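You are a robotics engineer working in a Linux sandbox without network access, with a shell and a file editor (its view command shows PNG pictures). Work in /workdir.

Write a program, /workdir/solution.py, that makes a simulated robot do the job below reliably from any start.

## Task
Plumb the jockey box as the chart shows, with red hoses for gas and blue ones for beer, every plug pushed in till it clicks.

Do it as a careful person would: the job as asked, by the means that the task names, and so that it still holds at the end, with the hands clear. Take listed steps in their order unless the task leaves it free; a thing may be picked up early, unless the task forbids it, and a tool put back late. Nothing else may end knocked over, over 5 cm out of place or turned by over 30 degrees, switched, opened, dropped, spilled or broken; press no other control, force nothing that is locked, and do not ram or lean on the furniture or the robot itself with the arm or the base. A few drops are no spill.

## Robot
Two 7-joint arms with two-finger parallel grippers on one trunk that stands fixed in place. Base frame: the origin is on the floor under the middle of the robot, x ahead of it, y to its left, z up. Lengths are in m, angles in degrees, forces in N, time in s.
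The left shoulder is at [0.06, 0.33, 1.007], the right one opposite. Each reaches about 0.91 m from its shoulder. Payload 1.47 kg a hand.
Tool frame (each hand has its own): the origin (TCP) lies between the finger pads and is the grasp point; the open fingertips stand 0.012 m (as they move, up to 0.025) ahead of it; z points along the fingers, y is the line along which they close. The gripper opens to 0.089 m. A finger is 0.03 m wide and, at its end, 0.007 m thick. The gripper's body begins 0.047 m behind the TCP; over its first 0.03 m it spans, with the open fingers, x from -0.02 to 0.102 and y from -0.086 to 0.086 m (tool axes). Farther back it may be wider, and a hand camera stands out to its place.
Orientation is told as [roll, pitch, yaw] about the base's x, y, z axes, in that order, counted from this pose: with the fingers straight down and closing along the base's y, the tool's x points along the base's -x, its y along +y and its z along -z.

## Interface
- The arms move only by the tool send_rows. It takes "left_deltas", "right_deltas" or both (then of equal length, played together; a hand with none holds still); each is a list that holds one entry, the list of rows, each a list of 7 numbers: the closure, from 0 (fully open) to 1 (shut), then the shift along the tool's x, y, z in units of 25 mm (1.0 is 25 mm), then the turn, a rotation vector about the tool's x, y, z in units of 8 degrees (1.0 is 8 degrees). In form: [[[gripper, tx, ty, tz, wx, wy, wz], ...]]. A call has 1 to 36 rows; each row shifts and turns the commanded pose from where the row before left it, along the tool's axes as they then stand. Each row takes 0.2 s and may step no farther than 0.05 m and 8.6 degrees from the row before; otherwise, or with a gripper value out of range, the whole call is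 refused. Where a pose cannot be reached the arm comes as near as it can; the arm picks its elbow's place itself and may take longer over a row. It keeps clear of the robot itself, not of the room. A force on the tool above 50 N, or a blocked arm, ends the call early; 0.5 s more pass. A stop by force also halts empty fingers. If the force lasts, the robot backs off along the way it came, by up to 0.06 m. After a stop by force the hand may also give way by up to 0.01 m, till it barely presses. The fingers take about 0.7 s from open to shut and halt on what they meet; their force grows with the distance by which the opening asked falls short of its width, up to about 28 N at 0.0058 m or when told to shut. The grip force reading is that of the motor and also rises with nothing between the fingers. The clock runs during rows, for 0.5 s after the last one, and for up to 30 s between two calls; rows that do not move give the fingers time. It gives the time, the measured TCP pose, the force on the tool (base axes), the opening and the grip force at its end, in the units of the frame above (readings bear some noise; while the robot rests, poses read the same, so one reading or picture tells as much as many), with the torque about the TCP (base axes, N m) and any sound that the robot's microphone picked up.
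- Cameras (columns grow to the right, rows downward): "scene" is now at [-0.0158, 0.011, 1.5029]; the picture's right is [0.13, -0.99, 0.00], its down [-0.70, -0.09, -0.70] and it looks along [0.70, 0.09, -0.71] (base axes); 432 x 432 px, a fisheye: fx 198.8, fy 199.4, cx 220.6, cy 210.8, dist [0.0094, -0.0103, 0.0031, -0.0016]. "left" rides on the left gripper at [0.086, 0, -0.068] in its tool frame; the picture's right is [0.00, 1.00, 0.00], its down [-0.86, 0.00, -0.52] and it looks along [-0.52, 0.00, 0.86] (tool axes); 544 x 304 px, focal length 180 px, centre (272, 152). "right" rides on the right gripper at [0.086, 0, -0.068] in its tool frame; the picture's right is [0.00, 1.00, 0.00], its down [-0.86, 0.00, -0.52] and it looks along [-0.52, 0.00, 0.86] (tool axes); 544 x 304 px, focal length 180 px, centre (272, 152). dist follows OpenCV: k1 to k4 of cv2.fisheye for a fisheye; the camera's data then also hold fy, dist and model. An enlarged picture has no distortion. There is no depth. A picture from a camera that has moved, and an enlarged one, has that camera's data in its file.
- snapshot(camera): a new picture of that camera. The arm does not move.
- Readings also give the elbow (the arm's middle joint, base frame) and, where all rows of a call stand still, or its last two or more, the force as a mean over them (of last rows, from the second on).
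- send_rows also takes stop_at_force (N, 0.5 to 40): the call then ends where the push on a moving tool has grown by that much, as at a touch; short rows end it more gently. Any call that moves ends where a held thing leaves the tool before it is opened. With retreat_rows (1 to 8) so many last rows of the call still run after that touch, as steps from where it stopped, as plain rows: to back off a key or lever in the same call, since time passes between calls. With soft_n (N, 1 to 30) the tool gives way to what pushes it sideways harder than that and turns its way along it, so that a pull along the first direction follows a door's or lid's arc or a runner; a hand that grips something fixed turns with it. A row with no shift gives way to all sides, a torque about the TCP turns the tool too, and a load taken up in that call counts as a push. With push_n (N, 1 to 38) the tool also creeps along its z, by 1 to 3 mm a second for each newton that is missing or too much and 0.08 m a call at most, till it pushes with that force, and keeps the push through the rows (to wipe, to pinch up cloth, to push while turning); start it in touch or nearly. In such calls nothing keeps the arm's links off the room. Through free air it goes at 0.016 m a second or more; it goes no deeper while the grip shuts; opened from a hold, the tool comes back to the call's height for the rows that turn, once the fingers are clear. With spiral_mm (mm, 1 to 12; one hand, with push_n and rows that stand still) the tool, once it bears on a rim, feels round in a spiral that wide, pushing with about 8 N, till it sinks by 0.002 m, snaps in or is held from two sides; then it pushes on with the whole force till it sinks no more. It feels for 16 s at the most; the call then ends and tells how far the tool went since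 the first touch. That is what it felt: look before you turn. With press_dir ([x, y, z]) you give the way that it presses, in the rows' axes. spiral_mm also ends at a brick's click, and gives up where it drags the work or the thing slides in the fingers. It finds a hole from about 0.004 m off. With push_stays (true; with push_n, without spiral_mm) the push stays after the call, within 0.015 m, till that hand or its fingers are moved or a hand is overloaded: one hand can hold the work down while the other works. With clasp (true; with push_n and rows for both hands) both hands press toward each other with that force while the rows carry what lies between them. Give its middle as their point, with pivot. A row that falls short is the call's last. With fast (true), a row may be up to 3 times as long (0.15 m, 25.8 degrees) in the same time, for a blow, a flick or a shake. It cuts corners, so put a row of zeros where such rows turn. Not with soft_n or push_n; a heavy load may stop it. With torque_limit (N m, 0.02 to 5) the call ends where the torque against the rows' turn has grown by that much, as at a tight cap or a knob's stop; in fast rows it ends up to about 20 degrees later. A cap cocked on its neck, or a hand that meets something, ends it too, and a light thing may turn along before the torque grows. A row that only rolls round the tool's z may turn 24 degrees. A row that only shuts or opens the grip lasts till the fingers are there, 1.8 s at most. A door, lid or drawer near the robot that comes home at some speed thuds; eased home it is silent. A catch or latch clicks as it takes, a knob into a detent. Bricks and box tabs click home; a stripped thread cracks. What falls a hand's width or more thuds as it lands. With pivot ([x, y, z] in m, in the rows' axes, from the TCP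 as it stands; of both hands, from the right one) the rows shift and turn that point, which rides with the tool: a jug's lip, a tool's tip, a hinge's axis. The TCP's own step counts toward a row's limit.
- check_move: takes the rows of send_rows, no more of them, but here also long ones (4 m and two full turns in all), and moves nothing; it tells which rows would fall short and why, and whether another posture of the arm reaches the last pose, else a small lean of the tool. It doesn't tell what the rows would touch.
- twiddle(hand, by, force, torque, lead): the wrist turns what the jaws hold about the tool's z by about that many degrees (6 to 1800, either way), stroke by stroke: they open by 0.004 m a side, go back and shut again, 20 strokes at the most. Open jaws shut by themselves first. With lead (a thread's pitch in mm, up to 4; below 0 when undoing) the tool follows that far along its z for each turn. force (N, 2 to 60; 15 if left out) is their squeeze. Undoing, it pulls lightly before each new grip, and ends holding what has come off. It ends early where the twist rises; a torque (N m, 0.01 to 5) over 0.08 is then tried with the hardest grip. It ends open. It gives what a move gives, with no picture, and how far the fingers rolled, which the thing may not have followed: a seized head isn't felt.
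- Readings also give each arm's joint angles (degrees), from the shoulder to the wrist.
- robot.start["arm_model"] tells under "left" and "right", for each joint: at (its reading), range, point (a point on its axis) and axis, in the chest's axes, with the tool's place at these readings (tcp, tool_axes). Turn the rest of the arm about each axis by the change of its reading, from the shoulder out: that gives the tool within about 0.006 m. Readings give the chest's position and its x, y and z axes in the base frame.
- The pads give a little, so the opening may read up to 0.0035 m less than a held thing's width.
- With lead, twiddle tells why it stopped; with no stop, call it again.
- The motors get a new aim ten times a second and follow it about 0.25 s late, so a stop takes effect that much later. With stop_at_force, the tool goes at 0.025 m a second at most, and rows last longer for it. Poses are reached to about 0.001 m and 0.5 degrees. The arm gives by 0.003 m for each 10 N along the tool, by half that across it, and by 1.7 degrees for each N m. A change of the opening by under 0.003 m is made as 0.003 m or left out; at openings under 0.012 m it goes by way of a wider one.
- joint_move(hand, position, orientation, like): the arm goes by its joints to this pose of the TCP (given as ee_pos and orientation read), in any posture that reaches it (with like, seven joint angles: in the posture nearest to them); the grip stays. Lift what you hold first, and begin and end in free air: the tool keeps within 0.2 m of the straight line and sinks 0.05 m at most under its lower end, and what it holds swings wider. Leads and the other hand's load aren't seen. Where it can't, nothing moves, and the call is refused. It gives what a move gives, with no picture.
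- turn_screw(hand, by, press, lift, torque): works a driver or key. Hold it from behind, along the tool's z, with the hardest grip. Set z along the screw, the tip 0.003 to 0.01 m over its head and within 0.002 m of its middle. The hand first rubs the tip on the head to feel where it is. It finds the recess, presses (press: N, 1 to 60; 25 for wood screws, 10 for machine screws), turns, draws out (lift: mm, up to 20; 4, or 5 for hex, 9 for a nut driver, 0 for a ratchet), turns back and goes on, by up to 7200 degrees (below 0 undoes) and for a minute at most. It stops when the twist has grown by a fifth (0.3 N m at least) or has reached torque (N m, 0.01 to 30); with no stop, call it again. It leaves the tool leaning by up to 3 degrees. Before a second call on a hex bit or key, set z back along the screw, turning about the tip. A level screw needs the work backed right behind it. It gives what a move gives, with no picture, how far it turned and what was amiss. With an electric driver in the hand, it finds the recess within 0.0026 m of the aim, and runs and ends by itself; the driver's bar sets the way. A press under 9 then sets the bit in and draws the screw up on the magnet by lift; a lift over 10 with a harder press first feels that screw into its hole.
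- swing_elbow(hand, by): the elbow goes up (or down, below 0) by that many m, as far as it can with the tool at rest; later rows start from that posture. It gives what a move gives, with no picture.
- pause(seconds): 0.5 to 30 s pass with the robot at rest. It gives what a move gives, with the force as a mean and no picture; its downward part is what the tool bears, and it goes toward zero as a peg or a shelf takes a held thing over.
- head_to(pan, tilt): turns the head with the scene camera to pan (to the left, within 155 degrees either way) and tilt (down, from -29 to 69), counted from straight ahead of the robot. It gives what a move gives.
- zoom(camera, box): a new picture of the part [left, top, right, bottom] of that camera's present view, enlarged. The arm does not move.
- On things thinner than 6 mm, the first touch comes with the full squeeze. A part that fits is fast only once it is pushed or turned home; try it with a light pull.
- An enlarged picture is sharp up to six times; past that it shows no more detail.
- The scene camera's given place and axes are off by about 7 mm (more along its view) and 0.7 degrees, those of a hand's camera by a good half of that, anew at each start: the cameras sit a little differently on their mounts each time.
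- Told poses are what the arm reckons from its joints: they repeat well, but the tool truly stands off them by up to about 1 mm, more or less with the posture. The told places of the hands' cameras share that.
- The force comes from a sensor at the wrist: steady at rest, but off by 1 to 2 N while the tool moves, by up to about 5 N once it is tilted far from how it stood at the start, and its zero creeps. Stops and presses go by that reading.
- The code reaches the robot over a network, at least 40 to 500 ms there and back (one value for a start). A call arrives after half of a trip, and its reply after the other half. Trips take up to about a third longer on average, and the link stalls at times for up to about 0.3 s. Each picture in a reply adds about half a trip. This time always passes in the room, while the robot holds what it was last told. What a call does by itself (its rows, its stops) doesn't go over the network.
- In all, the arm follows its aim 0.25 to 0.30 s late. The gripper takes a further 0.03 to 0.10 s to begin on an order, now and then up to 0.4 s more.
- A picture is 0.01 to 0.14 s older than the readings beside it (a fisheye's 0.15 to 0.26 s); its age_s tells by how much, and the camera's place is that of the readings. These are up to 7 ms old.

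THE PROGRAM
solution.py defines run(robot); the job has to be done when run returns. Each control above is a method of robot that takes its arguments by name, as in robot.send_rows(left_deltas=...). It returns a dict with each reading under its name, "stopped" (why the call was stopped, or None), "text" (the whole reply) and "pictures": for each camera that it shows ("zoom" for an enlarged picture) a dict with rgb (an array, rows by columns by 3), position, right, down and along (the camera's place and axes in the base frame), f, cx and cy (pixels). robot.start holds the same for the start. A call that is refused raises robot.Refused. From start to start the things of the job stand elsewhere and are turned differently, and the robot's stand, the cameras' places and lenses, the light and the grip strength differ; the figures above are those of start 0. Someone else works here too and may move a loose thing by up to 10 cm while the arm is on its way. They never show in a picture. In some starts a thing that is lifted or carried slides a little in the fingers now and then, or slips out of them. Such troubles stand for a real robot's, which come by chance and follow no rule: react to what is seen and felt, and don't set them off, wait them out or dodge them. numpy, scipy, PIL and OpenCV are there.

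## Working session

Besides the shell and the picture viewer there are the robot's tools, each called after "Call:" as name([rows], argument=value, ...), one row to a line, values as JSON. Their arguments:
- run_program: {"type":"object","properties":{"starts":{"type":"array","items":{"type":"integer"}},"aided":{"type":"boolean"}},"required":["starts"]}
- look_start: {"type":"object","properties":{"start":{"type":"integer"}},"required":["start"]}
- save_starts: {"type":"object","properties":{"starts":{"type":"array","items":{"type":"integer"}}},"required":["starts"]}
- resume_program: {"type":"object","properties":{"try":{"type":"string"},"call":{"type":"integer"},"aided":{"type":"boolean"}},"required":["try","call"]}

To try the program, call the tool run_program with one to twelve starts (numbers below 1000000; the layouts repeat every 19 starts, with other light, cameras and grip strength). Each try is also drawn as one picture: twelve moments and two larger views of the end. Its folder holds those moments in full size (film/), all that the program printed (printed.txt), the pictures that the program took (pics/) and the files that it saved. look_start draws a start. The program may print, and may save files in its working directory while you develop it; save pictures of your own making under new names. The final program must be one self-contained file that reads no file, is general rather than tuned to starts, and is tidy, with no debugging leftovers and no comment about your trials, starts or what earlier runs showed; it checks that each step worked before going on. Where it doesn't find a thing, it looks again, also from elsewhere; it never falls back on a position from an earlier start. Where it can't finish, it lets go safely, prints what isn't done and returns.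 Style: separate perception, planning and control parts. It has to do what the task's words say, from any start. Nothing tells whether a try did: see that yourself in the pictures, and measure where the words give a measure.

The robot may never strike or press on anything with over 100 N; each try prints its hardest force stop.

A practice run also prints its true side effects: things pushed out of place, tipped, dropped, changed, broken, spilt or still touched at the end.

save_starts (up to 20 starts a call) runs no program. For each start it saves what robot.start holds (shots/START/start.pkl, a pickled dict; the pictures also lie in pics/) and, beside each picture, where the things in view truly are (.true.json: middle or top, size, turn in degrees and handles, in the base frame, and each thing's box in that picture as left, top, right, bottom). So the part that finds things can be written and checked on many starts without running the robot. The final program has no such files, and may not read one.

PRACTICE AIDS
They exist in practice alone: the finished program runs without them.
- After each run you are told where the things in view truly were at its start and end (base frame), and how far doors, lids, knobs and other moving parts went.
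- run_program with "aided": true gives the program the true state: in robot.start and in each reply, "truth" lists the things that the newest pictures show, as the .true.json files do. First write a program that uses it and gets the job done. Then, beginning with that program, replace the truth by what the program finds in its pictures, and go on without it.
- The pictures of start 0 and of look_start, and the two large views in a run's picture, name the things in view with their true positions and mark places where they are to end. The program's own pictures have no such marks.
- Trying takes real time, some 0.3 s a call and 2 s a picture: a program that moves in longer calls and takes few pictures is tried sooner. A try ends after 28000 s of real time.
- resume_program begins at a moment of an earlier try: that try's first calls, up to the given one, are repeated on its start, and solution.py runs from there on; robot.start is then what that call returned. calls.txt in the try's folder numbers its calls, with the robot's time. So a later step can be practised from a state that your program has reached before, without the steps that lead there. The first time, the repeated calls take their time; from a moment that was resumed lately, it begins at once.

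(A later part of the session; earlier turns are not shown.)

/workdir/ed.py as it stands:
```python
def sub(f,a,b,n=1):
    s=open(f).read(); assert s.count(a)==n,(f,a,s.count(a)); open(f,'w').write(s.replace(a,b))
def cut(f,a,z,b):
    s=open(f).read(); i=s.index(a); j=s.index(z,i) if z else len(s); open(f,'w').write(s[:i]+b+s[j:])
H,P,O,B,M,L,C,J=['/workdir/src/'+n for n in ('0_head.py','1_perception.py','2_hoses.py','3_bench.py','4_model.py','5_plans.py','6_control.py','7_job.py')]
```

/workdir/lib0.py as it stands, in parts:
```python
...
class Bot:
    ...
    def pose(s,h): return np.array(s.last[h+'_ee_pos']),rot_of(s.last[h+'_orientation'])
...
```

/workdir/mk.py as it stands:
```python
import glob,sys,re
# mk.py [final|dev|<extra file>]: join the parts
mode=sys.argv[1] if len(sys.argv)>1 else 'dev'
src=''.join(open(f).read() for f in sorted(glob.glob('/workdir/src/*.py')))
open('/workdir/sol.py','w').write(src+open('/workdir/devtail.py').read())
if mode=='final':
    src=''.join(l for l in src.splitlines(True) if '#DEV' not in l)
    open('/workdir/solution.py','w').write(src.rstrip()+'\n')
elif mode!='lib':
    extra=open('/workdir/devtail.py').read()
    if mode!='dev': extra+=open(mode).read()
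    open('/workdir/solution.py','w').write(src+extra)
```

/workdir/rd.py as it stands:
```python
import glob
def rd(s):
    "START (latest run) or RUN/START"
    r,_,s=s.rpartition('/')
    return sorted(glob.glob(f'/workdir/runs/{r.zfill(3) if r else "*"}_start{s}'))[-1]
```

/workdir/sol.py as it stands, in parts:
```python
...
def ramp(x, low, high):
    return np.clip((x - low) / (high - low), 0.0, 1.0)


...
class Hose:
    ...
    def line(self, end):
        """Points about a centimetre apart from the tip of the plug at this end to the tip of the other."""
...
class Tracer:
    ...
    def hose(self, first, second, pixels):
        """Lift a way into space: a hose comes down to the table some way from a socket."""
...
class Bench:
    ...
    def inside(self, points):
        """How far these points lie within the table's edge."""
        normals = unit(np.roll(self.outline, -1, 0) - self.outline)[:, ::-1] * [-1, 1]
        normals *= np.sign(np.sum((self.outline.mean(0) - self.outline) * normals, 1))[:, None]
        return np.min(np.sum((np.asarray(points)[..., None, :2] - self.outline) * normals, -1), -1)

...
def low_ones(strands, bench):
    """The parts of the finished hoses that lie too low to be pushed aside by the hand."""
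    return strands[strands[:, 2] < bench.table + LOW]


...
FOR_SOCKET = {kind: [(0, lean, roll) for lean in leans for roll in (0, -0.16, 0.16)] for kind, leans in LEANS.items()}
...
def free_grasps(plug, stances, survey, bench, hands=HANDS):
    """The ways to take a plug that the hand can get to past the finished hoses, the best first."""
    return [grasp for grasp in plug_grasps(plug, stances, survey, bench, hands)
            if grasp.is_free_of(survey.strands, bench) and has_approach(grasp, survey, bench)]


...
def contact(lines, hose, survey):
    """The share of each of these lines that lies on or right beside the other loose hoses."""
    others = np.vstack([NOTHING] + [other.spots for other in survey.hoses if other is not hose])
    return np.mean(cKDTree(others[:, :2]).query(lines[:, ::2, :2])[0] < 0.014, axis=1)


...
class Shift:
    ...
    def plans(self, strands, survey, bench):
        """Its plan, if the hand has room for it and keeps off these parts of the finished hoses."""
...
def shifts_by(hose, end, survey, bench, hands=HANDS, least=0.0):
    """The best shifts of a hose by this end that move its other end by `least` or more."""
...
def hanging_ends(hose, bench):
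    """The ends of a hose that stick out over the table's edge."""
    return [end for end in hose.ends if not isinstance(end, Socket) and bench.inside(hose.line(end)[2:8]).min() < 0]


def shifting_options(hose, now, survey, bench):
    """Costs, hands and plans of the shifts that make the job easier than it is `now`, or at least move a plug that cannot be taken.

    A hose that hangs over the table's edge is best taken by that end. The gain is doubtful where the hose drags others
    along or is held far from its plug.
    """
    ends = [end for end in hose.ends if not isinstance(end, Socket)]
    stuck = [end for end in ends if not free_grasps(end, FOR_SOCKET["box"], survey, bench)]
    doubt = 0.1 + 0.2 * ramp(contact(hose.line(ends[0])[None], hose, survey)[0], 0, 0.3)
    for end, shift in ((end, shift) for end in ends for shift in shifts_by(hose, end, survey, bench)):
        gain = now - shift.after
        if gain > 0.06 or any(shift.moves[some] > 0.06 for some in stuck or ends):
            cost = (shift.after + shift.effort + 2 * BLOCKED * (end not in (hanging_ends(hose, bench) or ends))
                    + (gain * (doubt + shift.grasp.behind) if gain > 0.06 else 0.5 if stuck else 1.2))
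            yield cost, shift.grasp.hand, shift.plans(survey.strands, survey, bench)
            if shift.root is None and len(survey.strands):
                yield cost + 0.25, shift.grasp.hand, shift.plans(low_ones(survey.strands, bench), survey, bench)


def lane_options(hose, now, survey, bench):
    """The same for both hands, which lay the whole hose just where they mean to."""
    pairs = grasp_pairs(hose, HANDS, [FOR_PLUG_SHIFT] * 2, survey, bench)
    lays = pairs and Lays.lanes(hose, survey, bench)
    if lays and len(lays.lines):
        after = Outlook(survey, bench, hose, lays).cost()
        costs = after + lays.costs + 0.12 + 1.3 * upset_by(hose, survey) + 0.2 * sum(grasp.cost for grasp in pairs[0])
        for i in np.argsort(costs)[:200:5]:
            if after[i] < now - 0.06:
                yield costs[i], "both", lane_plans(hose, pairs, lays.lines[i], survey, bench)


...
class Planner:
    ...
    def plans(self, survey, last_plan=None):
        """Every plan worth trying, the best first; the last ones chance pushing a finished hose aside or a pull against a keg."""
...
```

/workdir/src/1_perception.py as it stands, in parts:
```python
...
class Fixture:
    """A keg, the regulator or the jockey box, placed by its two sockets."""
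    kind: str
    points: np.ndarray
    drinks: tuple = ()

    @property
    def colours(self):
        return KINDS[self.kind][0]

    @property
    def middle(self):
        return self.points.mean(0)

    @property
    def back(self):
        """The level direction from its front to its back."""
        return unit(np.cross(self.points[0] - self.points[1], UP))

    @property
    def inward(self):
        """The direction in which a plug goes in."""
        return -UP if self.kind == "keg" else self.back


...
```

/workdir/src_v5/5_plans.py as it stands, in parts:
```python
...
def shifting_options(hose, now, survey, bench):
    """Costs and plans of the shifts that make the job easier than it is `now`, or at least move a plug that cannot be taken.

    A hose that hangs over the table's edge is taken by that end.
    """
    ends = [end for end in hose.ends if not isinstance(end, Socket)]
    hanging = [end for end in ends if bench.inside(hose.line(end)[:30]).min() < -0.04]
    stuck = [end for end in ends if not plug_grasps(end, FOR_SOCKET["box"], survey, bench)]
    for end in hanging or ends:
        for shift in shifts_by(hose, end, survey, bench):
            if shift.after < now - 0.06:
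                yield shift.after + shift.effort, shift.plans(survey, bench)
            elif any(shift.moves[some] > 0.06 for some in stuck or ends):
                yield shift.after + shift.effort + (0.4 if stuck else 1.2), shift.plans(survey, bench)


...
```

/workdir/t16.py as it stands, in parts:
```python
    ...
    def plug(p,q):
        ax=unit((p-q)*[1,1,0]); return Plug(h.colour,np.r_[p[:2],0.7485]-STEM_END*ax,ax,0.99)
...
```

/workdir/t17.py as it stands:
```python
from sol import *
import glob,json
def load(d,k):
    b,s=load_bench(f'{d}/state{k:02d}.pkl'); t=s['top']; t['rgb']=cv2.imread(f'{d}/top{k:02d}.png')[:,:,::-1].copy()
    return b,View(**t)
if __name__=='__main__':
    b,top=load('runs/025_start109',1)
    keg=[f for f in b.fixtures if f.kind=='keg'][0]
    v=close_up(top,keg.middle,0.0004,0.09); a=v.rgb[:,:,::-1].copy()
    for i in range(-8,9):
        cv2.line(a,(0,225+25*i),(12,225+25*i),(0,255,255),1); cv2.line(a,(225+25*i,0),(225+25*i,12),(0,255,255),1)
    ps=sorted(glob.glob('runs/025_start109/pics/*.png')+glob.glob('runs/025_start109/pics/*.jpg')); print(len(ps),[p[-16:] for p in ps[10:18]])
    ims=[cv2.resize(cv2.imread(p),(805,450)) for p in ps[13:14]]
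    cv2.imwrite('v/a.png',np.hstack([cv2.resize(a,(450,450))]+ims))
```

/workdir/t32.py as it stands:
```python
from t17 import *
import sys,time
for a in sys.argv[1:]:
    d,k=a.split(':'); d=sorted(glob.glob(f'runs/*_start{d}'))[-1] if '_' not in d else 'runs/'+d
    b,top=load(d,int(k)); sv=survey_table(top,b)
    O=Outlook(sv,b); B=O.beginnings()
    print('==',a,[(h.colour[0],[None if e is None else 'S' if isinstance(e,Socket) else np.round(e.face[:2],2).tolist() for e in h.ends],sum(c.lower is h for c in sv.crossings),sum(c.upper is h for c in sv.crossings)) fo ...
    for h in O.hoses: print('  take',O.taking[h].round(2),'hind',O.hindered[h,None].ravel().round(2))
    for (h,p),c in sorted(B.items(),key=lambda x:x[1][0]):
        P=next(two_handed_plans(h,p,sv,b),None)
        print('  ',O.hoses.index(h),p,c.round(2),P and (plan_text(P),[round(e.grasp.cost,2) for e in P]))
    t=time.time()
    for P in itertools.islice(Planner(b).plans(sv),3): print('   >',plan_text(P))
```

View /workdir/v/sc.png

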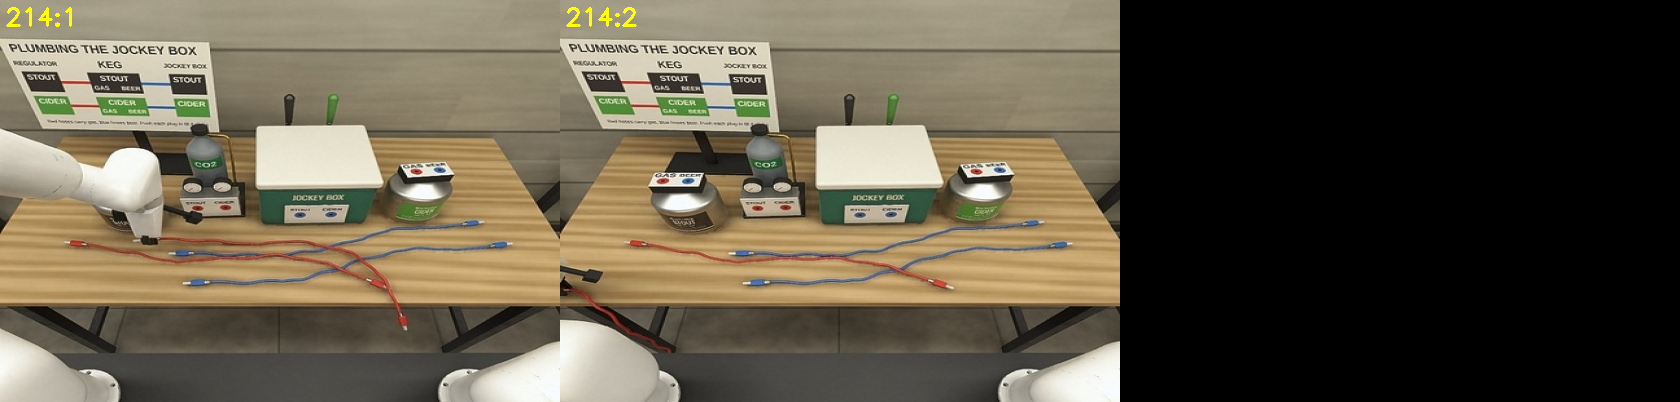

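```bash
cd /workdir; cat > /tmp/e.py <<'EOF'
import sys; sys.path.insert(0,'/workdir')
from ed import *
cut(L,"def shifting_options","def lane_options",'''def safe_shifts(hose, survey, bench):
    """The shifts of a hose; one that hangs over the table's edge is taken by that end or, failing that, drawn away from that edge."""
    hanging = hanging_ends(hose, bench)
    for end in hose.free_ends:
        for shift in shifts_by(hose, end, survey, bench):
            if end in hanging or not hanging:
                yield shift
            elif np.diff(bench.inside(hose.line(end)[-1] + [shift.grasp.pose[:3] * 0, (shift.pose - shift.grasp.pose)[:3]])) > 0.06:
                yield replace(shift, effort=shift.effort + 2)


def shifting_options(hose, now, survey, bench):
    """Costs, hands and plans of the shifts that make the job easier than it is `now`, or at least move a plug that cannot be taken.

    The gain is doubtful where the hose drags others along or is held far from its plug.
    """
    stuck = [end for end in hose.free_ends if not free_grasps(end, FOR_SOCKET["box"], survey, bench)]
    doubt = 0.1 + 0.2 * ramp(contact(hose.line(hose.ends[0])[None], hose, survey)[0], 0, 0.3)
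    for shift in safe_shifts(hose, survey, bench):
        gain = now - shift.after
        if gain > 0.06 or any(shift.moves[end] > 0.06 for end in stuck or hose.free_ends):
            cost = shift.after + shift.effort + (gain * (doubt + shift.grasp.behind) if gain > 0.06 else 0.5 if stuck else 1.2)
            yield cost, shift.grasp.hand, shift.plans(survey.strands, survey, bench)
            if shift.root is None and len(survey.strands):
                yield cost + 0.25, shift.grasp.hand, shift.plans(low_ones(survey.strands, bench), survey, bench)


''')
sub(L,'''        for shift in shifts_by(hose, end, survey, bench):
            if end in hanging or not hanging:
                yield shift
            elif np.diff(bench.inside(hose.line(end)[-1] + [shift.grasp.pose[:3] * 0, (shift.pose - shift.grasp.pose)[:3]])) > 0.06:
''','''        far_tip = hose.line(end)[-1]
        for shift in shifts_by(hose, end, survey, bench):
            if end in hanging or not hanging:
                yield shift
            elif bench.inside(far_tip + shift.pose[:3] - shift.grasp.pose[:3]) > bench.inside(far_tip) + 0.06:
''')
sub(L,"    return [end for end in hose.ends if not isinstance(end, Socket) and bench.inside","    return [end for end in hose.free_ends if bench.inside")
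sub(O,'''    @property
    def spots(self):''','''    @property
    def free_ends(self):
        return [end for end in self.ends if not isinstance(end, Socket)]

    @property
    def spots(self):''')
EOF
python /tmp/e.py; python mk.py lib; python t32.py 038_start214:1 037_start195:1| grep -v "^   [0-9]\|take"; python sm.py 195 196 | cut -c1-150
```

```text
== 038_start214:1 [('r', [[0.48, 0.3], [0.23, -0.24]], 0, 2), ('r', [[0.5, 0.47], [0.35, -0.21]], 0, 1), ('b', [[0.46, 0.23], [0.58, -0.47]], 1, 0), ('b', [[0.36, 0.18], [0.49, -0.51]], 2, 0)]
   > R r hose0.06(0.31,-0.23,-168 HI) o26 -> (0.54,-0.45,-85)
   > R r hose0.06(0.31,-0.23,-168 HI) o26 -> (0.54,-0.43,-85)
   > R r hose0.08(0.32,-0.23,-169 HI) o26 -> (0.54,-0.43,-85)
== 037_start195:1 [('r', [[0.48, 0.3], [0.23, -0.23]], 0, 2), ('r', [[0.5, 0.47], [0.35, -0.21]], 0, 1), ('b', [[0.36, 0.18], [0.49, -0.51]], 2, 0), ('b', [[0.46, 0.23], [0.58, -0.47]], 1, 0)]
   > R r hose0.06(0.31,-0.23,-169 HI) o26 -> (0.54,-0.45,-86)
   > R r hose0.06(0.31,-0.23,-169 HI) o26 -> (0.54,-0.51,-86)
   > R r hose0.08(0.32,-0.23,-169 HI) o26 -> (0.54,-0.43,-86)
== 037_start195
 S1@64 R r hose.06(.31,-.23,-169) o26>(.39,-.27,-106)
 S2@97 L r hose.04(.49,.27,94 HI) o26>(.43,.52,85)
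 S3@129 L b(.46,.21,93,r17) o27>(.46,.13,99) & R b(.58,-.45,-79)>(.56,-.55,-81)
 S4@188 R r(.36,-.20,-122)>(.37,-.37,-96)
 S5@222 L b(.46,.12,102) o27>(.46,.13,99) & R b(.56,-.55,-81)>(.56,-.55,-81)
 S6@276 L b(.46,.12,102) o23>(.46,.13,99) & R b(.56,-.55,-81)>(.56,-.55,-81)
 S7@331 R r(.37,-.36,-97)>(.37,-.47,-96)
 S8@365 L r(.45,.21,86)>(.38,.29,93)
 S9@398 L r(.38,.29,98)>(.34,.49,96)
 S10@431 R r(.40,-.19,-91)>(.38,-.33,-88)
 S11@464 R r(.43,-.11,-78,r-17) o27>(.43,-.27,-91)
 S12@502 R r(.43,-.26,-90)>(.44,-.41,-89)
 S13@536 L b(.46,.12,102)>(.45,.13,99) & R b(.56,-.55,-80)>(.55,-.55,-81)
 S14@591 L r(.42,.27,85)>(.48,.57,87)
 S15@625 R b(.48,-.44,-82)>(.45,-.57,-85)
 S16@658 R r(.33,-.36,-113)>(.37,-.49,-96)
 S17@692 L r(.46,.43,80)>reg-cider P5+
 S18@735 L b(.45,.12,103)>(.45,.55,90) & R b(.55,-.55,-80)>(.45,-.13,-90)
 S19@791 L b(.45,.54,94)>box-cider & R b(.45,-.13,-90)>keg-cider@-120 P7+ P6+
 S20@869 R r(.37,-.48,-95)>reg-stout & L r(.41,.19,86)>keg-stout@120 P8+ P6+
 S21@947 R r hose.04(.40,.04,-124) o26>(.41,-.32,-98) !red hose does not show where it was seen! s48
 S22@968 R r hose.04(.40,.04,-304 flip) o26>(.39,-.32,-280) !fingertips did not come down on table! s49
 S23@995 R r hose.04(.41,.04,-124) o26>(.39,-.32,-100)
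 S24@1028 R b(.45,-.56,-85)>box-stout & L b(.35,.11,106) o27>keg-stout@150 P7+ P7+
 S25@1106 NONE L r hose.33(.30,.09,27 flip) o26>(.49,.01,92)
 S26@1140 !NOPLAN!
 S27@1152 !NOPLAN!
 S28@1164 !NOPLAN!
 S29@1176 !NOPLAN!
 S30@1188 !NOPLAN!
 S31@1200
== 037_start196
 S1@67 L b(.56,.19,92,r-24 TIP HI) o27>(.40,.57,99)
 S2@118 R r(.56,-.29,-82,r24) o27>(.41,-.55,-94)
 S3@156 NONE L b(.40,.56,102)>(.38,.55,90) & R b(.56,-.09,-62,r9) o27>(.38,-.13,-90)
 S4@212 L r(.49,.12,95,r-17) o27>(.42,.45,90)
 S5@250 NONE L r(.39,.44,94,r17) o27>(.40,.31,93) & R r(.44,-.23,-84,r17) o27>(.43,-.37,-87) !left hand was stopped on its way! s11
 S6@277 NONE L r(.39,.44,274,r-17 flip) o27>(.40,.31,273) & R r(.44,-.23,-84,r17) o27>(.43,-.37,-87)
 S7@343 R b(.48,-.33,-85)>(.56,-.53,-82)
 S8@377 L b(.49,.14,91)>(.51,.21,89)
 S9@411 L r(.40,.30,96) o23>reg-cider & R r(.43,-.37,-86)>keg-cider@-120 P7+ P7+
 S10@490 L r(.43,.37,99)>(.43,.40,90) & R r(.47,-.29,-100)>(.43,-.28,-90)
 S11@545 L b(.47,.24,81)>(.48,.39,87)
 S12@579 R r(.43,-.26,-98)>(.44,-.37,-90)
 S13@612 R b(.48,-.29,-78)>(.54,-.53,-84)
 S14@646 L b(.46,.14,96,r17) o27>(.50,.23,90)
 S15@685 L r(.43,.30,98)>(.41,.55,96)
 S16@719 R r(.48,-.13,-268,r-17 flip) o27>(.43,-.21,-272)
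 S17@759 L b(.49,.22,76)>(.47,.25,91)
 S18@792 R r(.43,-.20,-99)>(.41,-.25,-96)
 S19@827 L b(.47,.24,83)>(.47,.35,92)
 S20@860 R b(.38,-.13,-88)>box-stout & L b(.38,.54,94)>keg-stout@120 P7+ P5+
 S21@936 R r(.42,-.24,-102)>(.40,-.45,-92)
 S22@970 L b(.47,.33,82)>(.44,.39,91)
 S23@1003 L b(.44,.38,94)>(.50,.43,83)
 S24@1036 L r(.43,.23,283,r17 flip) o27>(.42,.55,269) !hose could not be lifted! s52
 S25@1072 L r(.42,.23,105,r-17) o27>(.42,.55,89)
 S26@1112 NONE R r(.41,-.13,-88)>(.38,-.55,-92)
 S27@1146 NONE R r hose.10(.41,.03,-96 flip) o26>(.41,.10,-91)
 S28@1180 NONE L r(.41,.21,92,r-17) o27>(.40,.13,90) & R r(.38,-.46,-92)>(.40,-.55,-90)
 S29@1241 NONE L r(.40,.12,95)>(.40,.13,90) & R r(.40,-.55,-90)>(.40,-.55,-90)x
 S30@1296 NONE L r(.40,.13,94)>(.40,.13,90) & R r(.40,-.55,-90)>(.40,-.55,-90)
 S31@1351 NONE R r(.40,-.55,-90)>reg-stout & L r(.40,.12,95)>keg-stout@120 P7+ m2.7 P5+
 S32@1428 NONE !NOPLAN!
 S33@1440 NONE !NOPLAN!
 S34@1452 NONE !NOPLAN!
 S35@1464 NONE !NOPLAN!
 S36@1476 NONE !NOPLAN!
 S37@1488 NONE
```

```bash
cd /workdir; python mk.py dev; python -c "print([(s,s%19) for s in (233,252,213,216,222,224,225,226,227,239,238,234)])"
```

```text
[(233, 5), (252, 5), (213, 4), (216, 7), (222, 13), (224, 15), (225, 16), (226, 17), (227, 18), (239, 11), (238, 10), (234, 6)]
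```

Call:
run_program(starts=[233,252,213,216,222,224,225,226,227,239,238,234])

```text
start 233: the program ran to its end; ended at 1349 s after 541 calls; force stops 0; side effects: none; picture: runs/039_start233/film.png
truly, at the start (base frame, m): blue hose middle [0.424, -0.164, 0.744]; blue hose plug middle [0.359, 0.172, 0.748], turned -158.0 degrees; blue hose plug middle [0.492, -0.5, 0.748], turned -162.0 degrees; red hose middle [0.441, 0.119, 0.747]; red hose plug middle [0.496, 0.457, 0.748], turned 166.0 degrees; red hose plug middle [0.353, -0.204, 0.749], turned -124.0 degrees; blue hose middle [0.504, -0.123, 0.744]; blue hose plug middle [0.459, 0.216, 0.748], turned 132.0 degrees; blue hose plug middle [0.579, -0.459, 0.748], turned 25.0 degrees; red hose middle [0.45, -0.032, 0.748]; red hose plug middle [0.483, 0.291, 0.748], turned -180.0 degrees; red hose plug middle [0.259, -0.249, 0.707], turned -140.0 degrees; twin gas regulator middle [0.685, 0.161, 0.873], turned -87.0 degrees
truly, at the end (base frame, m): blue hose middle [0.5, -0.253, 0.861]; blue hose plug middle [0.561, -0.116, 0.8], turned -31.0 degrees; blue hose plug middle [0.655, -0.344, 0.917], turned -120.0 degrees; red hose middle [0.543, -0.086, 0.862]; red hose plug middle [0.597, 0.125, 0.792], turned -51.0 degrees; red hose plug middle [0.648, -0.292, 0.917], turned -120.0 degrees; blue hose middle [0.504, 0.153, 0.836]; blue hose plug middle [0.606, 0.314, 0.917], turned -59.0 degrees; blue hose plug middle [0.559, -0.046, 0.8], turned -150.0 degrees; red hose middle [0.463, 0.294, 0.869]; red hose plug middle [0.606, 0.366, 0.917], turned -60.0 degrees; red hose plug middle [0.593, 0.188, 0.792], turned -138.0 degrees
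All four hoses are plugged in, each plug with a click.

start 252: the program ran to its end; ended at 1561 s after 589 calls; force stops 0; side effects: none; picture: runs/039_start252/film.png
truly, at the start (base frame, m): blue hose middle [0.424, -0.164, 0.744]; blue hose plug middle [0.359, 0.172, 0.748], turned -158.0 degrees; blue hose plug middle [0.492, -0.5, 0.748], turned -162.0 degrees; red hose middle [0.441, 0.119, 0.747]; red hose plug middle [0.496, 0.457, 0.748], turned 166.0 degrees; red hose plug middle [0.353, -0.204, 0.749], turned -124.0 degrees; blue hose middle [0.504, -0.123, 0.744]; blue hose plug middle [0.459, 0.216, 0.748], turned 132.0 degrees; blue hose plug middle [0.579, -0.459, 0.748], turned 25.0 degrees; red hose middle [0.45, -0.032, 0.748]; red hose plug middle [0.483, 0.291, 0.748], turned -180.0 degrees; red hose plug middle [0.259, -0.249, 0.707], turned -140.0 degrees
truly, at the end (base frame, m): blue hose middle [0.499, -0.252, 0.86]; blue hose plug middle [0.561, -0.116, 0.8], turned -26.0 degrees; blue hose plug middle [0.655, -0.343, 0.917], turned -120.0 degrees; red hose middle [0.542, -0.086, 0.861]; red hose plug middle [0.597, 0.124, 0.792], turned -25.0 degrees; red hose plug middle [0.648, -0.292, 0.917], turned -120.0 degrees; blue hose middle [0.484, 0.144, 0.85]; blue hose plug middle [0.606, 0.314, 0.917], turned -30.0 degrees; blue hose plug middle [0.559, -0.046, 0.8], turned -153.0 degrees; red hose middle [0.478, 0.324, 0.811]; red hose plug middle [0.606, 0.366, 0.917], turned -61.0 degrees; red hose plug middle [0.593, 0.189, 0.792], turned -129.0 degrees
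All four hoses are plugged in, each plug with a click.

start 213: the program ran to its end; ended at 1492 s after 621 calls; force stops 0; side effects: none; picture: runs/039_start213/film.png
truly, at the start (base frame, m): blue hose middle [0.253, -0.181, 0.744]; blue hose plug middle [0.276, 0.153, 0.748], turned 142.0 degrees; blue hose plug middle [0.275, -0.52, 0.748], turned -3.0 degrees; red hose middle [0.327, -0.075, 0.746]; red hose plug middle [0.309, 0.261, 0.748], turned 169.0 degrees; red hose plug middle [0.208, -0.376, 0.749], turned -132.0 degrees; blue hose middle [0.439, -0.229, 0.747]; blue hose plug middle [0.442, 0.11, 0.748], turned 180.0 degrees; blue hose plug middle [0.424, -0.565, 0.748], turned -17.0 degrees; red hose middle [0.405, -0.064, 0.744]; red hose plug middle [0.399, 0.281, 0.748], turned -175.0 degrees; red hose plug middle [0.415, -0.409, 0.748], turned -165.0 degrees; twin gas regulator middle [0.566, 0.055, 0.873], turned -81.0 degrees; jockey box middle [0.664, -0.197, 0.874], turned -91.0 degrees
truly, at the end (base frame, m): blue hose middle [0.415, 0.04, 0.838]; blue hose plug middle [0.515, 0.204, 0.917], turned -60.0 degrees; blue hose plug middle [0.483, -0.158, 0.8], turned -128.0 degrees; red hose middle [0.366, 0.184, 0.855]; red hose plug middle [0.515, 0.256, 0.917], turned -60.0 degrees; red hose plug middle [0.471, 0.072, 0.792], turned -138.0 degrees; blue hose middle [0.406, -0.358, 0.861]; blue hose plug middle [0.479, -0.228, 0.8], turned -62.0 degrees; blue hose plug middle [0.558, -0.451, 0.917], turned -120.0 degrees; red hose middle [0.449, -0.204, 0.856]; red hose plug middle [0.481, 0.009, 0.792], turned 3.0 degrees; red hose plug middle [0.562, -0.4, 0.917], turned -120.0 degrees
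All four hoses are plugged in, each plug with a click.

start 216: the program ran to its end; ended at 1334 s after 509 calls; force stops 0; side effects: none; picture: runs/039_start216/film.png
truly, at the start (base frame, m): blue hose middle [0.435, -0.003, 0.744]; blue hose plug middle [0.401, 0.342, 0.748], turned 173.0 degrees; blue hose plug middle [0.467, -0.346, 0.748], turned -174.0 degrees; red hose middle [0.475, 0.15, 0.744]; red hose plug middle [0.47, 0.495, 0.748], turned 166.0 degrees; red hose plug middle [0.483, -0.196, 0.748], turned 157.0 degrees; blue hose middle [0.508, 0.038, 0.744]; blue hose plug middle [0.499, 0.384, 0.748], turned -180.0 degrees; blue hose plug middle [0.515, -0.307, 0.748], turned 178.0 degrees; red hose middle [0.542, 0.129, 0.744]; red hose plug middle [0.542, 0.474, 0.748], turned 178.0 degrees; red hose plug middle [0.543, -0.217, 0.748], turned 178.0 degrees
truly, at the end (base frame, m): blue hose middle [0.519, -0.199, 0.862]; blue hose plug middle [0.619, -0.076, 0.8], turned -44.0 degrees; blue hose plug middle [0.657, -0.293, 0.917], turned -121.0 degrees; red hose middle [0.514, 0.369, 0.855]; red hose plug middle [0.658, 0.409, 0.917], turned -60.0 degrees; red hose plug middle [0.623, 0.242, 0.792], turned -99.0 degrees; blue hose middle [0.571, 0.194, 0.832]; blue hose plug middle [0.655, 0.357, 0.917], turned -60.0 degrees; blue hose plug middle [0.617, -0.006, 0.8], turned -148.0 degrees; red hose middle [0.56, -0.024, 0.863]; red hose plug middle [0.615, 0.178, 0.792], turned -14.0 degrees; red hose plug middle [0.659, -0.241, 0.917], turned -120.0 degrees
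All four hoses are plugged in, each plug with a click.

start 222: the program ran to its end; ended at 1459 s after 546 calls; force stops 0; side effects: none; picture: runs/039_start222/film.png
truly, at the start (base frame, m): blue hose middle [0.288, -0.192, 0.744]; blue hose plug middle [0.265, 0.153, 0.748], turned -178.0 degrees; blue hose plug middle [0.308, -0.537, 0.748], turned -180.0 degrees; red hose middle [0.334, 0.018, 0.744]; red hose plug middle [0.329, 0.364, 0.748], turned 174.0 degrees; red hose plug middle [0.34, -0.328, 0.748], turned 142.0 degrees; blue hose middle [0.383, -0.17, 0.744]; blue hose plug middle [0.36, 0.175, 0.748], turned 52.0 degrees; blue hose plug middle [0.391, -0.513, 0.748], turned 127.0 degrees; red hose middle [0.413, -0.13, 0.746]; red hose plug middle [0.401, 0.208, 0.748], turned -157.0 degrees; red hose plug middle [0.338, -0.464, 0.748], turned 170.0 degrees; twin gas regulator middle [0.577, 0.053, 0.873], turned -83.0 degrees; small stout keg middle [0.515, 0.23, 0.823], turned -90.0 degrees; jockey box middle [0.68, -0.188, 0.874], turned -94.0 degrees; plumbing chart middle [0.76, 0.23, 0.943], turned -91.0 degrees
truly, at the end (base frame, m): blue hose middle [0.388, -0.331, 0.862]; blue hose plug middle [0.495, -0.211, 0.8], turned -57.0 degrees; blue hose plug middle [0.515, -0.451, 0.917], turned -120.0 degrees; red hose middle [0.45, -0.2, 0.844]; red hose plug middle [0.49, 0.011, 0.792], turned -30.0 degrees; red hose plug middle [0.515, -0.399, 0.917], turned -121.0 degrees; blue hose middle [0.42, 0.062, 0.844]; blue hose plug middle [0.515, 0.204, 0.917], turned -60.0 degrees; blue hose plug middle [0.5, -0.141, 0.8], turned 93.0 degrees; red hose middle [0.372, 0.189, 0.852]; red hose plug middle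 [0.515, 0.255, 0.917], turned -60.0 degrees; red hose plug middle [0.483, 0.074, 0.792], turned -157.0 degrees
All four hoses are plugged in, each plug with a click.

start 224: the program ran to its end; ended at 1969 s after 715 calls; force stops 0; side effects: none; picture: runs/039_start224/film.png
truly, at the start (base frame, m): blue hose middle [0.326, -0.138, 0.745]; blue hose plug middle [0.295, 0.207, 0.748], turned 158.0 degrees; blue hose plug middle [0.368, -0.481, 0.749], turned -28.0 degrees; red hose middle [0.376, -0.032, 0.746]; red hose plug middle [0.359, 0.311, 0.748], turned -168.0 degrees; red hose plug middle [0.393, -0.375, 0.748], turned -3.0 degrees; blue hose middle [0.373, -0.239, 0.744]; blue hose plug middle [0.423, 0.1, 0.748], turned 158.0 degrees; blue hose plug middle [0.329, -0.579, 0.748], turned 175.0 degrees; red hose middle [0.467, 0.022, 0.744]; red hose plug middle [0.482, 0.367, 0.748], turned 175.0 degrees; red hose plug middle [0.453, -0.324, 0.748], turned 175.0 degrees; twin gas regulator middle [0.608, 0.056, 0.873], turned -91.0 degrees; small cider keg middle [0.583, -0.411, 0.823], turned -85.0 degrees; small stout keg middle [0.575, 0.226, 0.823], turned -91.0 degrees; jockey box middle [0.685, -0.18, 0.874], turned -90.0 degrees
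truly, at the end (base frame, m): blue hose middle [0.464, 0.0, 0.855]; blue hose plug middle [0.574, 0.2, 0.917], turned 15.0 degrees; blue hose plug middle [0.502, -0.216, 0.8], turned -90.0 degrees; red hose middle [0.474, -0.181, 0.856]; red hose plug middle [0.517, 0.025, 0.792], turned -57.0 degrees; red hose plug middle [0.581, -0.385, 0.917], turned -120.0 degrees; blue hose middle [0.437, -0.302, 0.868]; blue hose plug middle [0.502, -0.146, 0.8], turned -25.0 degrees; blue hose plug middle [0.585, -0.437, 0.917], turned -120.0 degrees; red hose middle [0.426, 0.219, 0.812]; red hose plug middle [0.575, 0.253, 0.917], turned -60.0 degrees; red hose plug middle [0.518, 0.089, 0.792], turned -137.0 degrees
the right hand was stopped on its way; trying again
All four hoses are plugged in, each plug with a click.

start 225: the program ran to its end; ended at 1333 s after 517 calls; force stops 0; side effects: none; picture: runs/039_start225/film.png
truly, at the start (base frame, m): blue hose middle [0.407, 0.032, 0.746]; blue hose plug middle [0.405, 0.359, 0.748], turned -36.0 degrees; blue hose plug middle [0.45, -0.297, 0.748], turned 81.0 degrees; red hose middle [0.446, 0.095, 0.744]; red hose plug middle [0.491, 0.436, 0.748], turned 165.0 degrees; red hose plug middle [0.392, -0.244, 0.748], turned -176.0 degrees; blue hose middle [0.489, -0.053, 0.744]; blue hose plug middle [0.489, 0.293, 0.748], turned 178.0 degrees; blue hose plug middle [0.487, -0.398, 0.748], turned 176.0 degrees; red hose middle [0.537, 0.053, 0.744]; red hose plug middle [0.54, 0.398, 0.748], turned 177.0 degrees; red hose plug middle [0.534, -0.293, 0.748], turned 177.0 degrees
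truly, at the end (base frame, m): blue hose middle [0.539, -0.211, 0.862]; blue hose plug middle [0.626, -0.08, 0.8], turned -33.0 degrees; blue hose plug middle [0.682, -0.308, 0.917], turned -120.0 degrees; red hose middle [0.512, 0.343, 0.858]; red hose plug middle [0.665, 0.406, 0.917], turned -60.0 degrees; red hose plug middle [0.616, 0.229, 0.792], turned -87.0 degrees; blue hose middle [0.557, 0.194, 0.836]; blue hose plug middle [0.665, 0.354, 0.917], turned -60.0 degrees; blue hose plug middle [0.625, -0.009, 0.8], turned -142.0 degrees; red hose middle [0.576, -0.049, 0.853]; red hose plug middle [0.622, 0.165, 0.792], turned -25.0 degrees; red hose plug middle [0.666, -0.258, 0.917], turned -120.0 degrees
All four hoses are plugged in, each plug with a click.

start 226: the program ran to its end; ended at 1402 s after 586 calls; force stops 0; side effects: none; picture: runs/039_start226/film.png
truly, at the start (base frame, m): blue hose middle [0.305, -0.047, 0.744]; blue hose plug middle [0.314, 0.299, 0.748], turned 177.0 degrees; blue hose plug middle [0.294, -0.392, 0.748], turned 175.0 degrees; red hose middle [0.395, 0.162, 0.746]; red hose plug middle [0.375, 0.501, 0.748], turned -18.0 degrees; red hose plug middle [0.448, -0.177, 0.748], turned 160.0 degrees; blue hose middle [0.374, 0.022, 0.744]; blue hose plug middle [0.4, 0.364, 0.748], turned -175.0 degrees; blue hose plug middle [0.368, -0.323, 0.748], turned -146.0 degrees; red hose middle [0.454, 0.051, 0.744]; red hose plug middle [0.444, 0.397, 0.748], turned 179.0 degrees; red hose plug middle [0.464, -0.294, 0.748], turned 179.0 degrees; twin gas regulator middle [0.634, 0.194, 0.873], turned -99.0 degrees; small stout keg middle [0.575, 0.373, 0.823], turned -92.0 degrees
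truly, at the end (base frame, m): blue hose middle [0.433, -0.195, 0.861]; blue hose plug middle [0.538, -0.076, 0.8], turned -12.0 degrees; blue hose plug middle [0.565, -0.301, 0.917], turned -121.0 degrees; red hose middle [0.445, 0.382, 0.816]; red hose plug middle [0.576, 0.399, 0.917], turned -60.0 degrees; red hose plug middle [0.55, 0.24, 0.792], turned -100.0 degrees; blue hose middle [0.456, 0.182, 0.849]; blue hose plug middle [0.574, 0.347, 0.917], turned -30.0 degrees; blue hose plug middle [0.539, -0.006, 0.8], turned -149.0 degrees; red hose middle [0.507, -0.04, 0.831]; red hose plug middle [0.54, 0.177, 0.792], turned -11.0 degrees; red hose plug middle [0.565, -0.249, 0.917], turned -120.0 degrees
the hose could not be lifted; trying again
All four hoses are plugged in, each plug with a click.

start 227: the program ran to its end; ended at 1517 s after 556 calls; force stops 0; side effects: none; picture: runs/039_start227/film.png
truly, at the start (base frame, m): blue hose middle [0.297, 0.017, 0.744]; blue hose plug middle [0.288, 0.363, 0.748], turned 180.0 degrees; blue hose plug middle [0.303, -0.328, 0.748], turned 177.0 degrees; red hose middle [0.361, 0.264, 0.746]; red hose plug middle [0.388, 0.609, 0.748], turned 148.0 degrees; red hose plug middle [0.355, -0.082, 0.748], turned -151.0 degrees; blue hose middle [0.349, 0.061, 0.744]; blue hose plug middle [0.345, 0.407, 0.748], turned 170.0 degrees; blue hose plug middle [0.351, -0.284, 0.748], turned -173.0 degrees; red hose middle [0.403, 0.089, 0.744]; red hose plug middle [0.391, 0.432, 0.748], turned 119.0 degrees; red hose plug middle [0.408, -0.255, 0.748], turned 174.0 degrees; small cider keg middle [0.52, -0.234, 0.823], turned -95.0 degrees; jockey box middle [0.708, 0.009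, 0.874], turned -91.0 degrees; twin gas regulator middle [0.575, 0.25, 0.873], turned -85.0 degrees
truly, at the end (base frame, m): blue hose middle [0.401, -0.138, 0.863]; blue hose plug middle [0.525, -0.023, 0.8], turned -68.0 degrees; blue hose plug middle [0.517, -0.26, 0.917], turned -120.0 degrees; red hose middle [0.371, 0.389, 0.853]; red hose plug middle [0.516, 0.448, 0.917], turned -60.0 degrees; red hose plug middle [0.482, 0.274, 0.792], turned -163.0 degrees; blue hose middle [0.436, 0.237, 0.838]; blue hose plug middle [0.515, 0.396, 0.917], turned -60.0 degrees; blue hose plug middle [0.526, 0.047, 0.8], turned -152.0 degrees; red hose middle [0.465, -0.006, 0.838]; red hose plug middle [0.488, 0.21, 0.792], turned 27.0 degrees; red hose plug middle [0.522, -0.208, 0.917], turned -120.0 degrees
the hose could not be lifted; trying again
All four hoses are plugged in, each plug with a click.

start 239: the program ran to its end; ended at 1258 s after 545 calls; force stops 0; side effects: none; picture: runs/039_start239/film.png
truly, at the start (base frame, m): blue hose middle [0.295, -0.036, 0.744]; blue hose plug middle [0.287, 0.31, 0.748], turned 165.0 degrees; blue hose plug middle [0.309, -0.382, 0.748], turned 154.0 degrees; red hose middle [0.353, 0.048, 0.746]; red hose plug middle [0.339, 0.385, 0.748], turned 160.0 degrees; red hose plug middle [0.317, -0.282, 0.748], turned 48.0 degrees; blue hose middle [0.333, -0.136, 0.748]; blue hose plug middle [0.358, 0.198, 0.748], turned 145.0 degrees; blue hose plug middle [0.353, -0.475, 0.748], turned 2.0 degrees; red hose middle [0.404, 0.047, 0.744]; red hose plug middle [0.419, 0.392, 0.748], turned 175.0 degrees; red hose plug middle [0.389, -0.299, 0.748], turned 173.0 degrees; jockey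 box middle [0.673, -0.087, 0.874], turned -94.0 degrees; small cider keg middle [0.53, -0.325, 0.823], turned -83.0 degrees; twin gas regulator middle [0.578, 0.152, 0.873], turned -90.0 degrees
truly, at the end (base frame, m): blue hose middle [0.396, -0.238, 0.862]; blue hose plug middle [0.489, -0.11, 0.8], turned -79.0 degrees; blue hose plug middle [0.533, -0.351, 0.917], turned -120.0 degrees; red hose middle [0.453, -0.094, 0.841]; red hose plug middle [0.487, 0.12, 0.792], turned -53.0 degrees; red hose plug middle [0.527, -0.299, 0.917], turned -120.0 degrees; blue hose middle [0.439, 0.16, 0.84]; blue hose plug middle [0.541, 0.316, 0.917], turned -60.0 degrees; blue hose plug middle [0.493, -0.04, 0.8], turned 159.0 degrees; red hose middle [0.382, 0.31, 0.852]; red hose plug middle [0.527, 0.366, 0.917], turned -59.0 degrees; red hose plug middle [0.488, 0.185, 0.792], turned -137.0 degrees
All four hoses are plugged in, each plug with a click.

start 238: the program ran to its end; ended at 1917 s after 853 calls; force stops 0; side effects: none; picture: runs/039_start238/film.png
truly, at the start (base frame, m): blue hose middle [0.28, -0.073, 0.744]; blue hose plug middle [0.272, 0.273, 0.748], turned 173.0 degrees; blue hose plug middle [0.286, -0.418, 0.748], turned 150.0 degrees; red hose middle [0.359, 0.052, 0.744]; red hose plug middle [0.388, 0.396, 0.748], turned 159.0 degrees; red hose plug middle [0.321, -0.291, 0.748], turned 60.0 degrees; blue hose middle [0.36, -0.239, 0.748]; blue hose plug middle [0.397, 0.071, 0.749], turned -120.0 degrees; blue hose plug middle [0.402, -0.566, 0.748], turned -14.0 degrees; red hose middle [0.399, 0.004, 0.748]; red hose plug middle [0.437, 0.345, 0.748], turned 159.0 degrees; red hose plug middle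 [0.301, -0.322, 0.75], turned -106.0 degrees; twin gas regulator middle [0.578, 0.046, 0.873], turned -93.0 degrees; small stout keg middle [0.512, 0.222, 0.823], turned -92.0 degrees
truly, at the end (base frame, m): blue hose middle [0.376, -0.347, 0.863]; blue hose plug middle [0.485, -0.23, 0.8], turned -148.0 degrees; blue hose plug middle [0.507, -0.452, 0.917], turned -120.0 degrees; red hose middle [0.37, 0.198, 0.857]; red hose plug middle [0.513, 0.248, 0.917], turned -60.0 degrees; red hose plug middle [0.489, 0.082, 0.792], turned -168.0 degrees; blue hose middle [0.424, 0.051, 0.838]; blue hose plug middle [0.511, 0.196, 0.917], turned -60.0 degrees; blue hose plug middle [0.488, -0.16, 0.8], turned 175.0 degrees; red hose middle [0.448, -0.195, 0.834]; red hose plug middle [0.486, 0.018, 0.792], turned -48.0 degrees; red hose plug middle [0.507, -0.4, 0.917], turned -120.0 degrees
All four hoses are plugged in, each plug with a click.

start 234: the program ran to its end; ended at 1765 s after 641 calls; force stops 0; side effects: none; picture: runs/039_start234/film.png
truly, at the start (base frame, m): blue hose middle [0.57, -0.147, 0.744]; blue hose plug middle [0.561, 0.199, 0.748], turned -171.0 degrees; blue hose plug middle [0.582, -0.493, 0.748], turned 8.0 degrees; red hose middle [0.434, 0.03, 0.744]; red hose plug middle [0.397, 0.373, 0.748], turned 166.0 degrees; red hose plug middle [0.449, -0.313, 0.748], turned 137.0 degrees; blue hose middle [0.488, -0.118, 0.746]; blue hose plug middle [0.509, 0.227, 0.749], turned -95.0 degrees; blue hose plug middle [0.468, -0.463, 0.748], turned 44.0 degrees; red hose middle [0.517, 0.05, 0.744]; red hose plug middle [0.47, 0.392, 0.748], turned -160.0 degrees; red hose plug middle [0.562, -0.293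, 0.748], turned -164.0 degrees; twin gas regulator middle [0.682, 0.158, 0.873], turned -89.0 degrees
truly, at the end (base frame, m): blue hose middle [0.559, 0.146, 0.838]; blue hose plug middle [0.66, 0.302, 0.917], turned -60.0 degrees; blue hose plug middle [0.614, -0.058, 0.8], turned -150.0 degrees; red hose middle [0.506, 0.312, 0.85]; red hose plug middle [0.661, 0.354, 0.917], turned -59.0 degrees; red hose plug middle [0.591, 0.188, 0.792], turned -168.0 degrees; blue hose middle [0.523, -0.255, 0.863]; blue hose plug middle [0.615, -0.128, 0.8], turned 102.0 degrees; blue hose plug middle [0.665, -0.351, 0.917], turned -120.0 degrees; red hose middle [0.572, -0.095, 0.833]; red hose plug middle [0.592, 0.124, 0.792], turned 26.0 degrees; red hose plug middle [0.665, -0.298, 0.917], turned -120.0 degrees
All four hoses are plugged in, each plug with a click.
```

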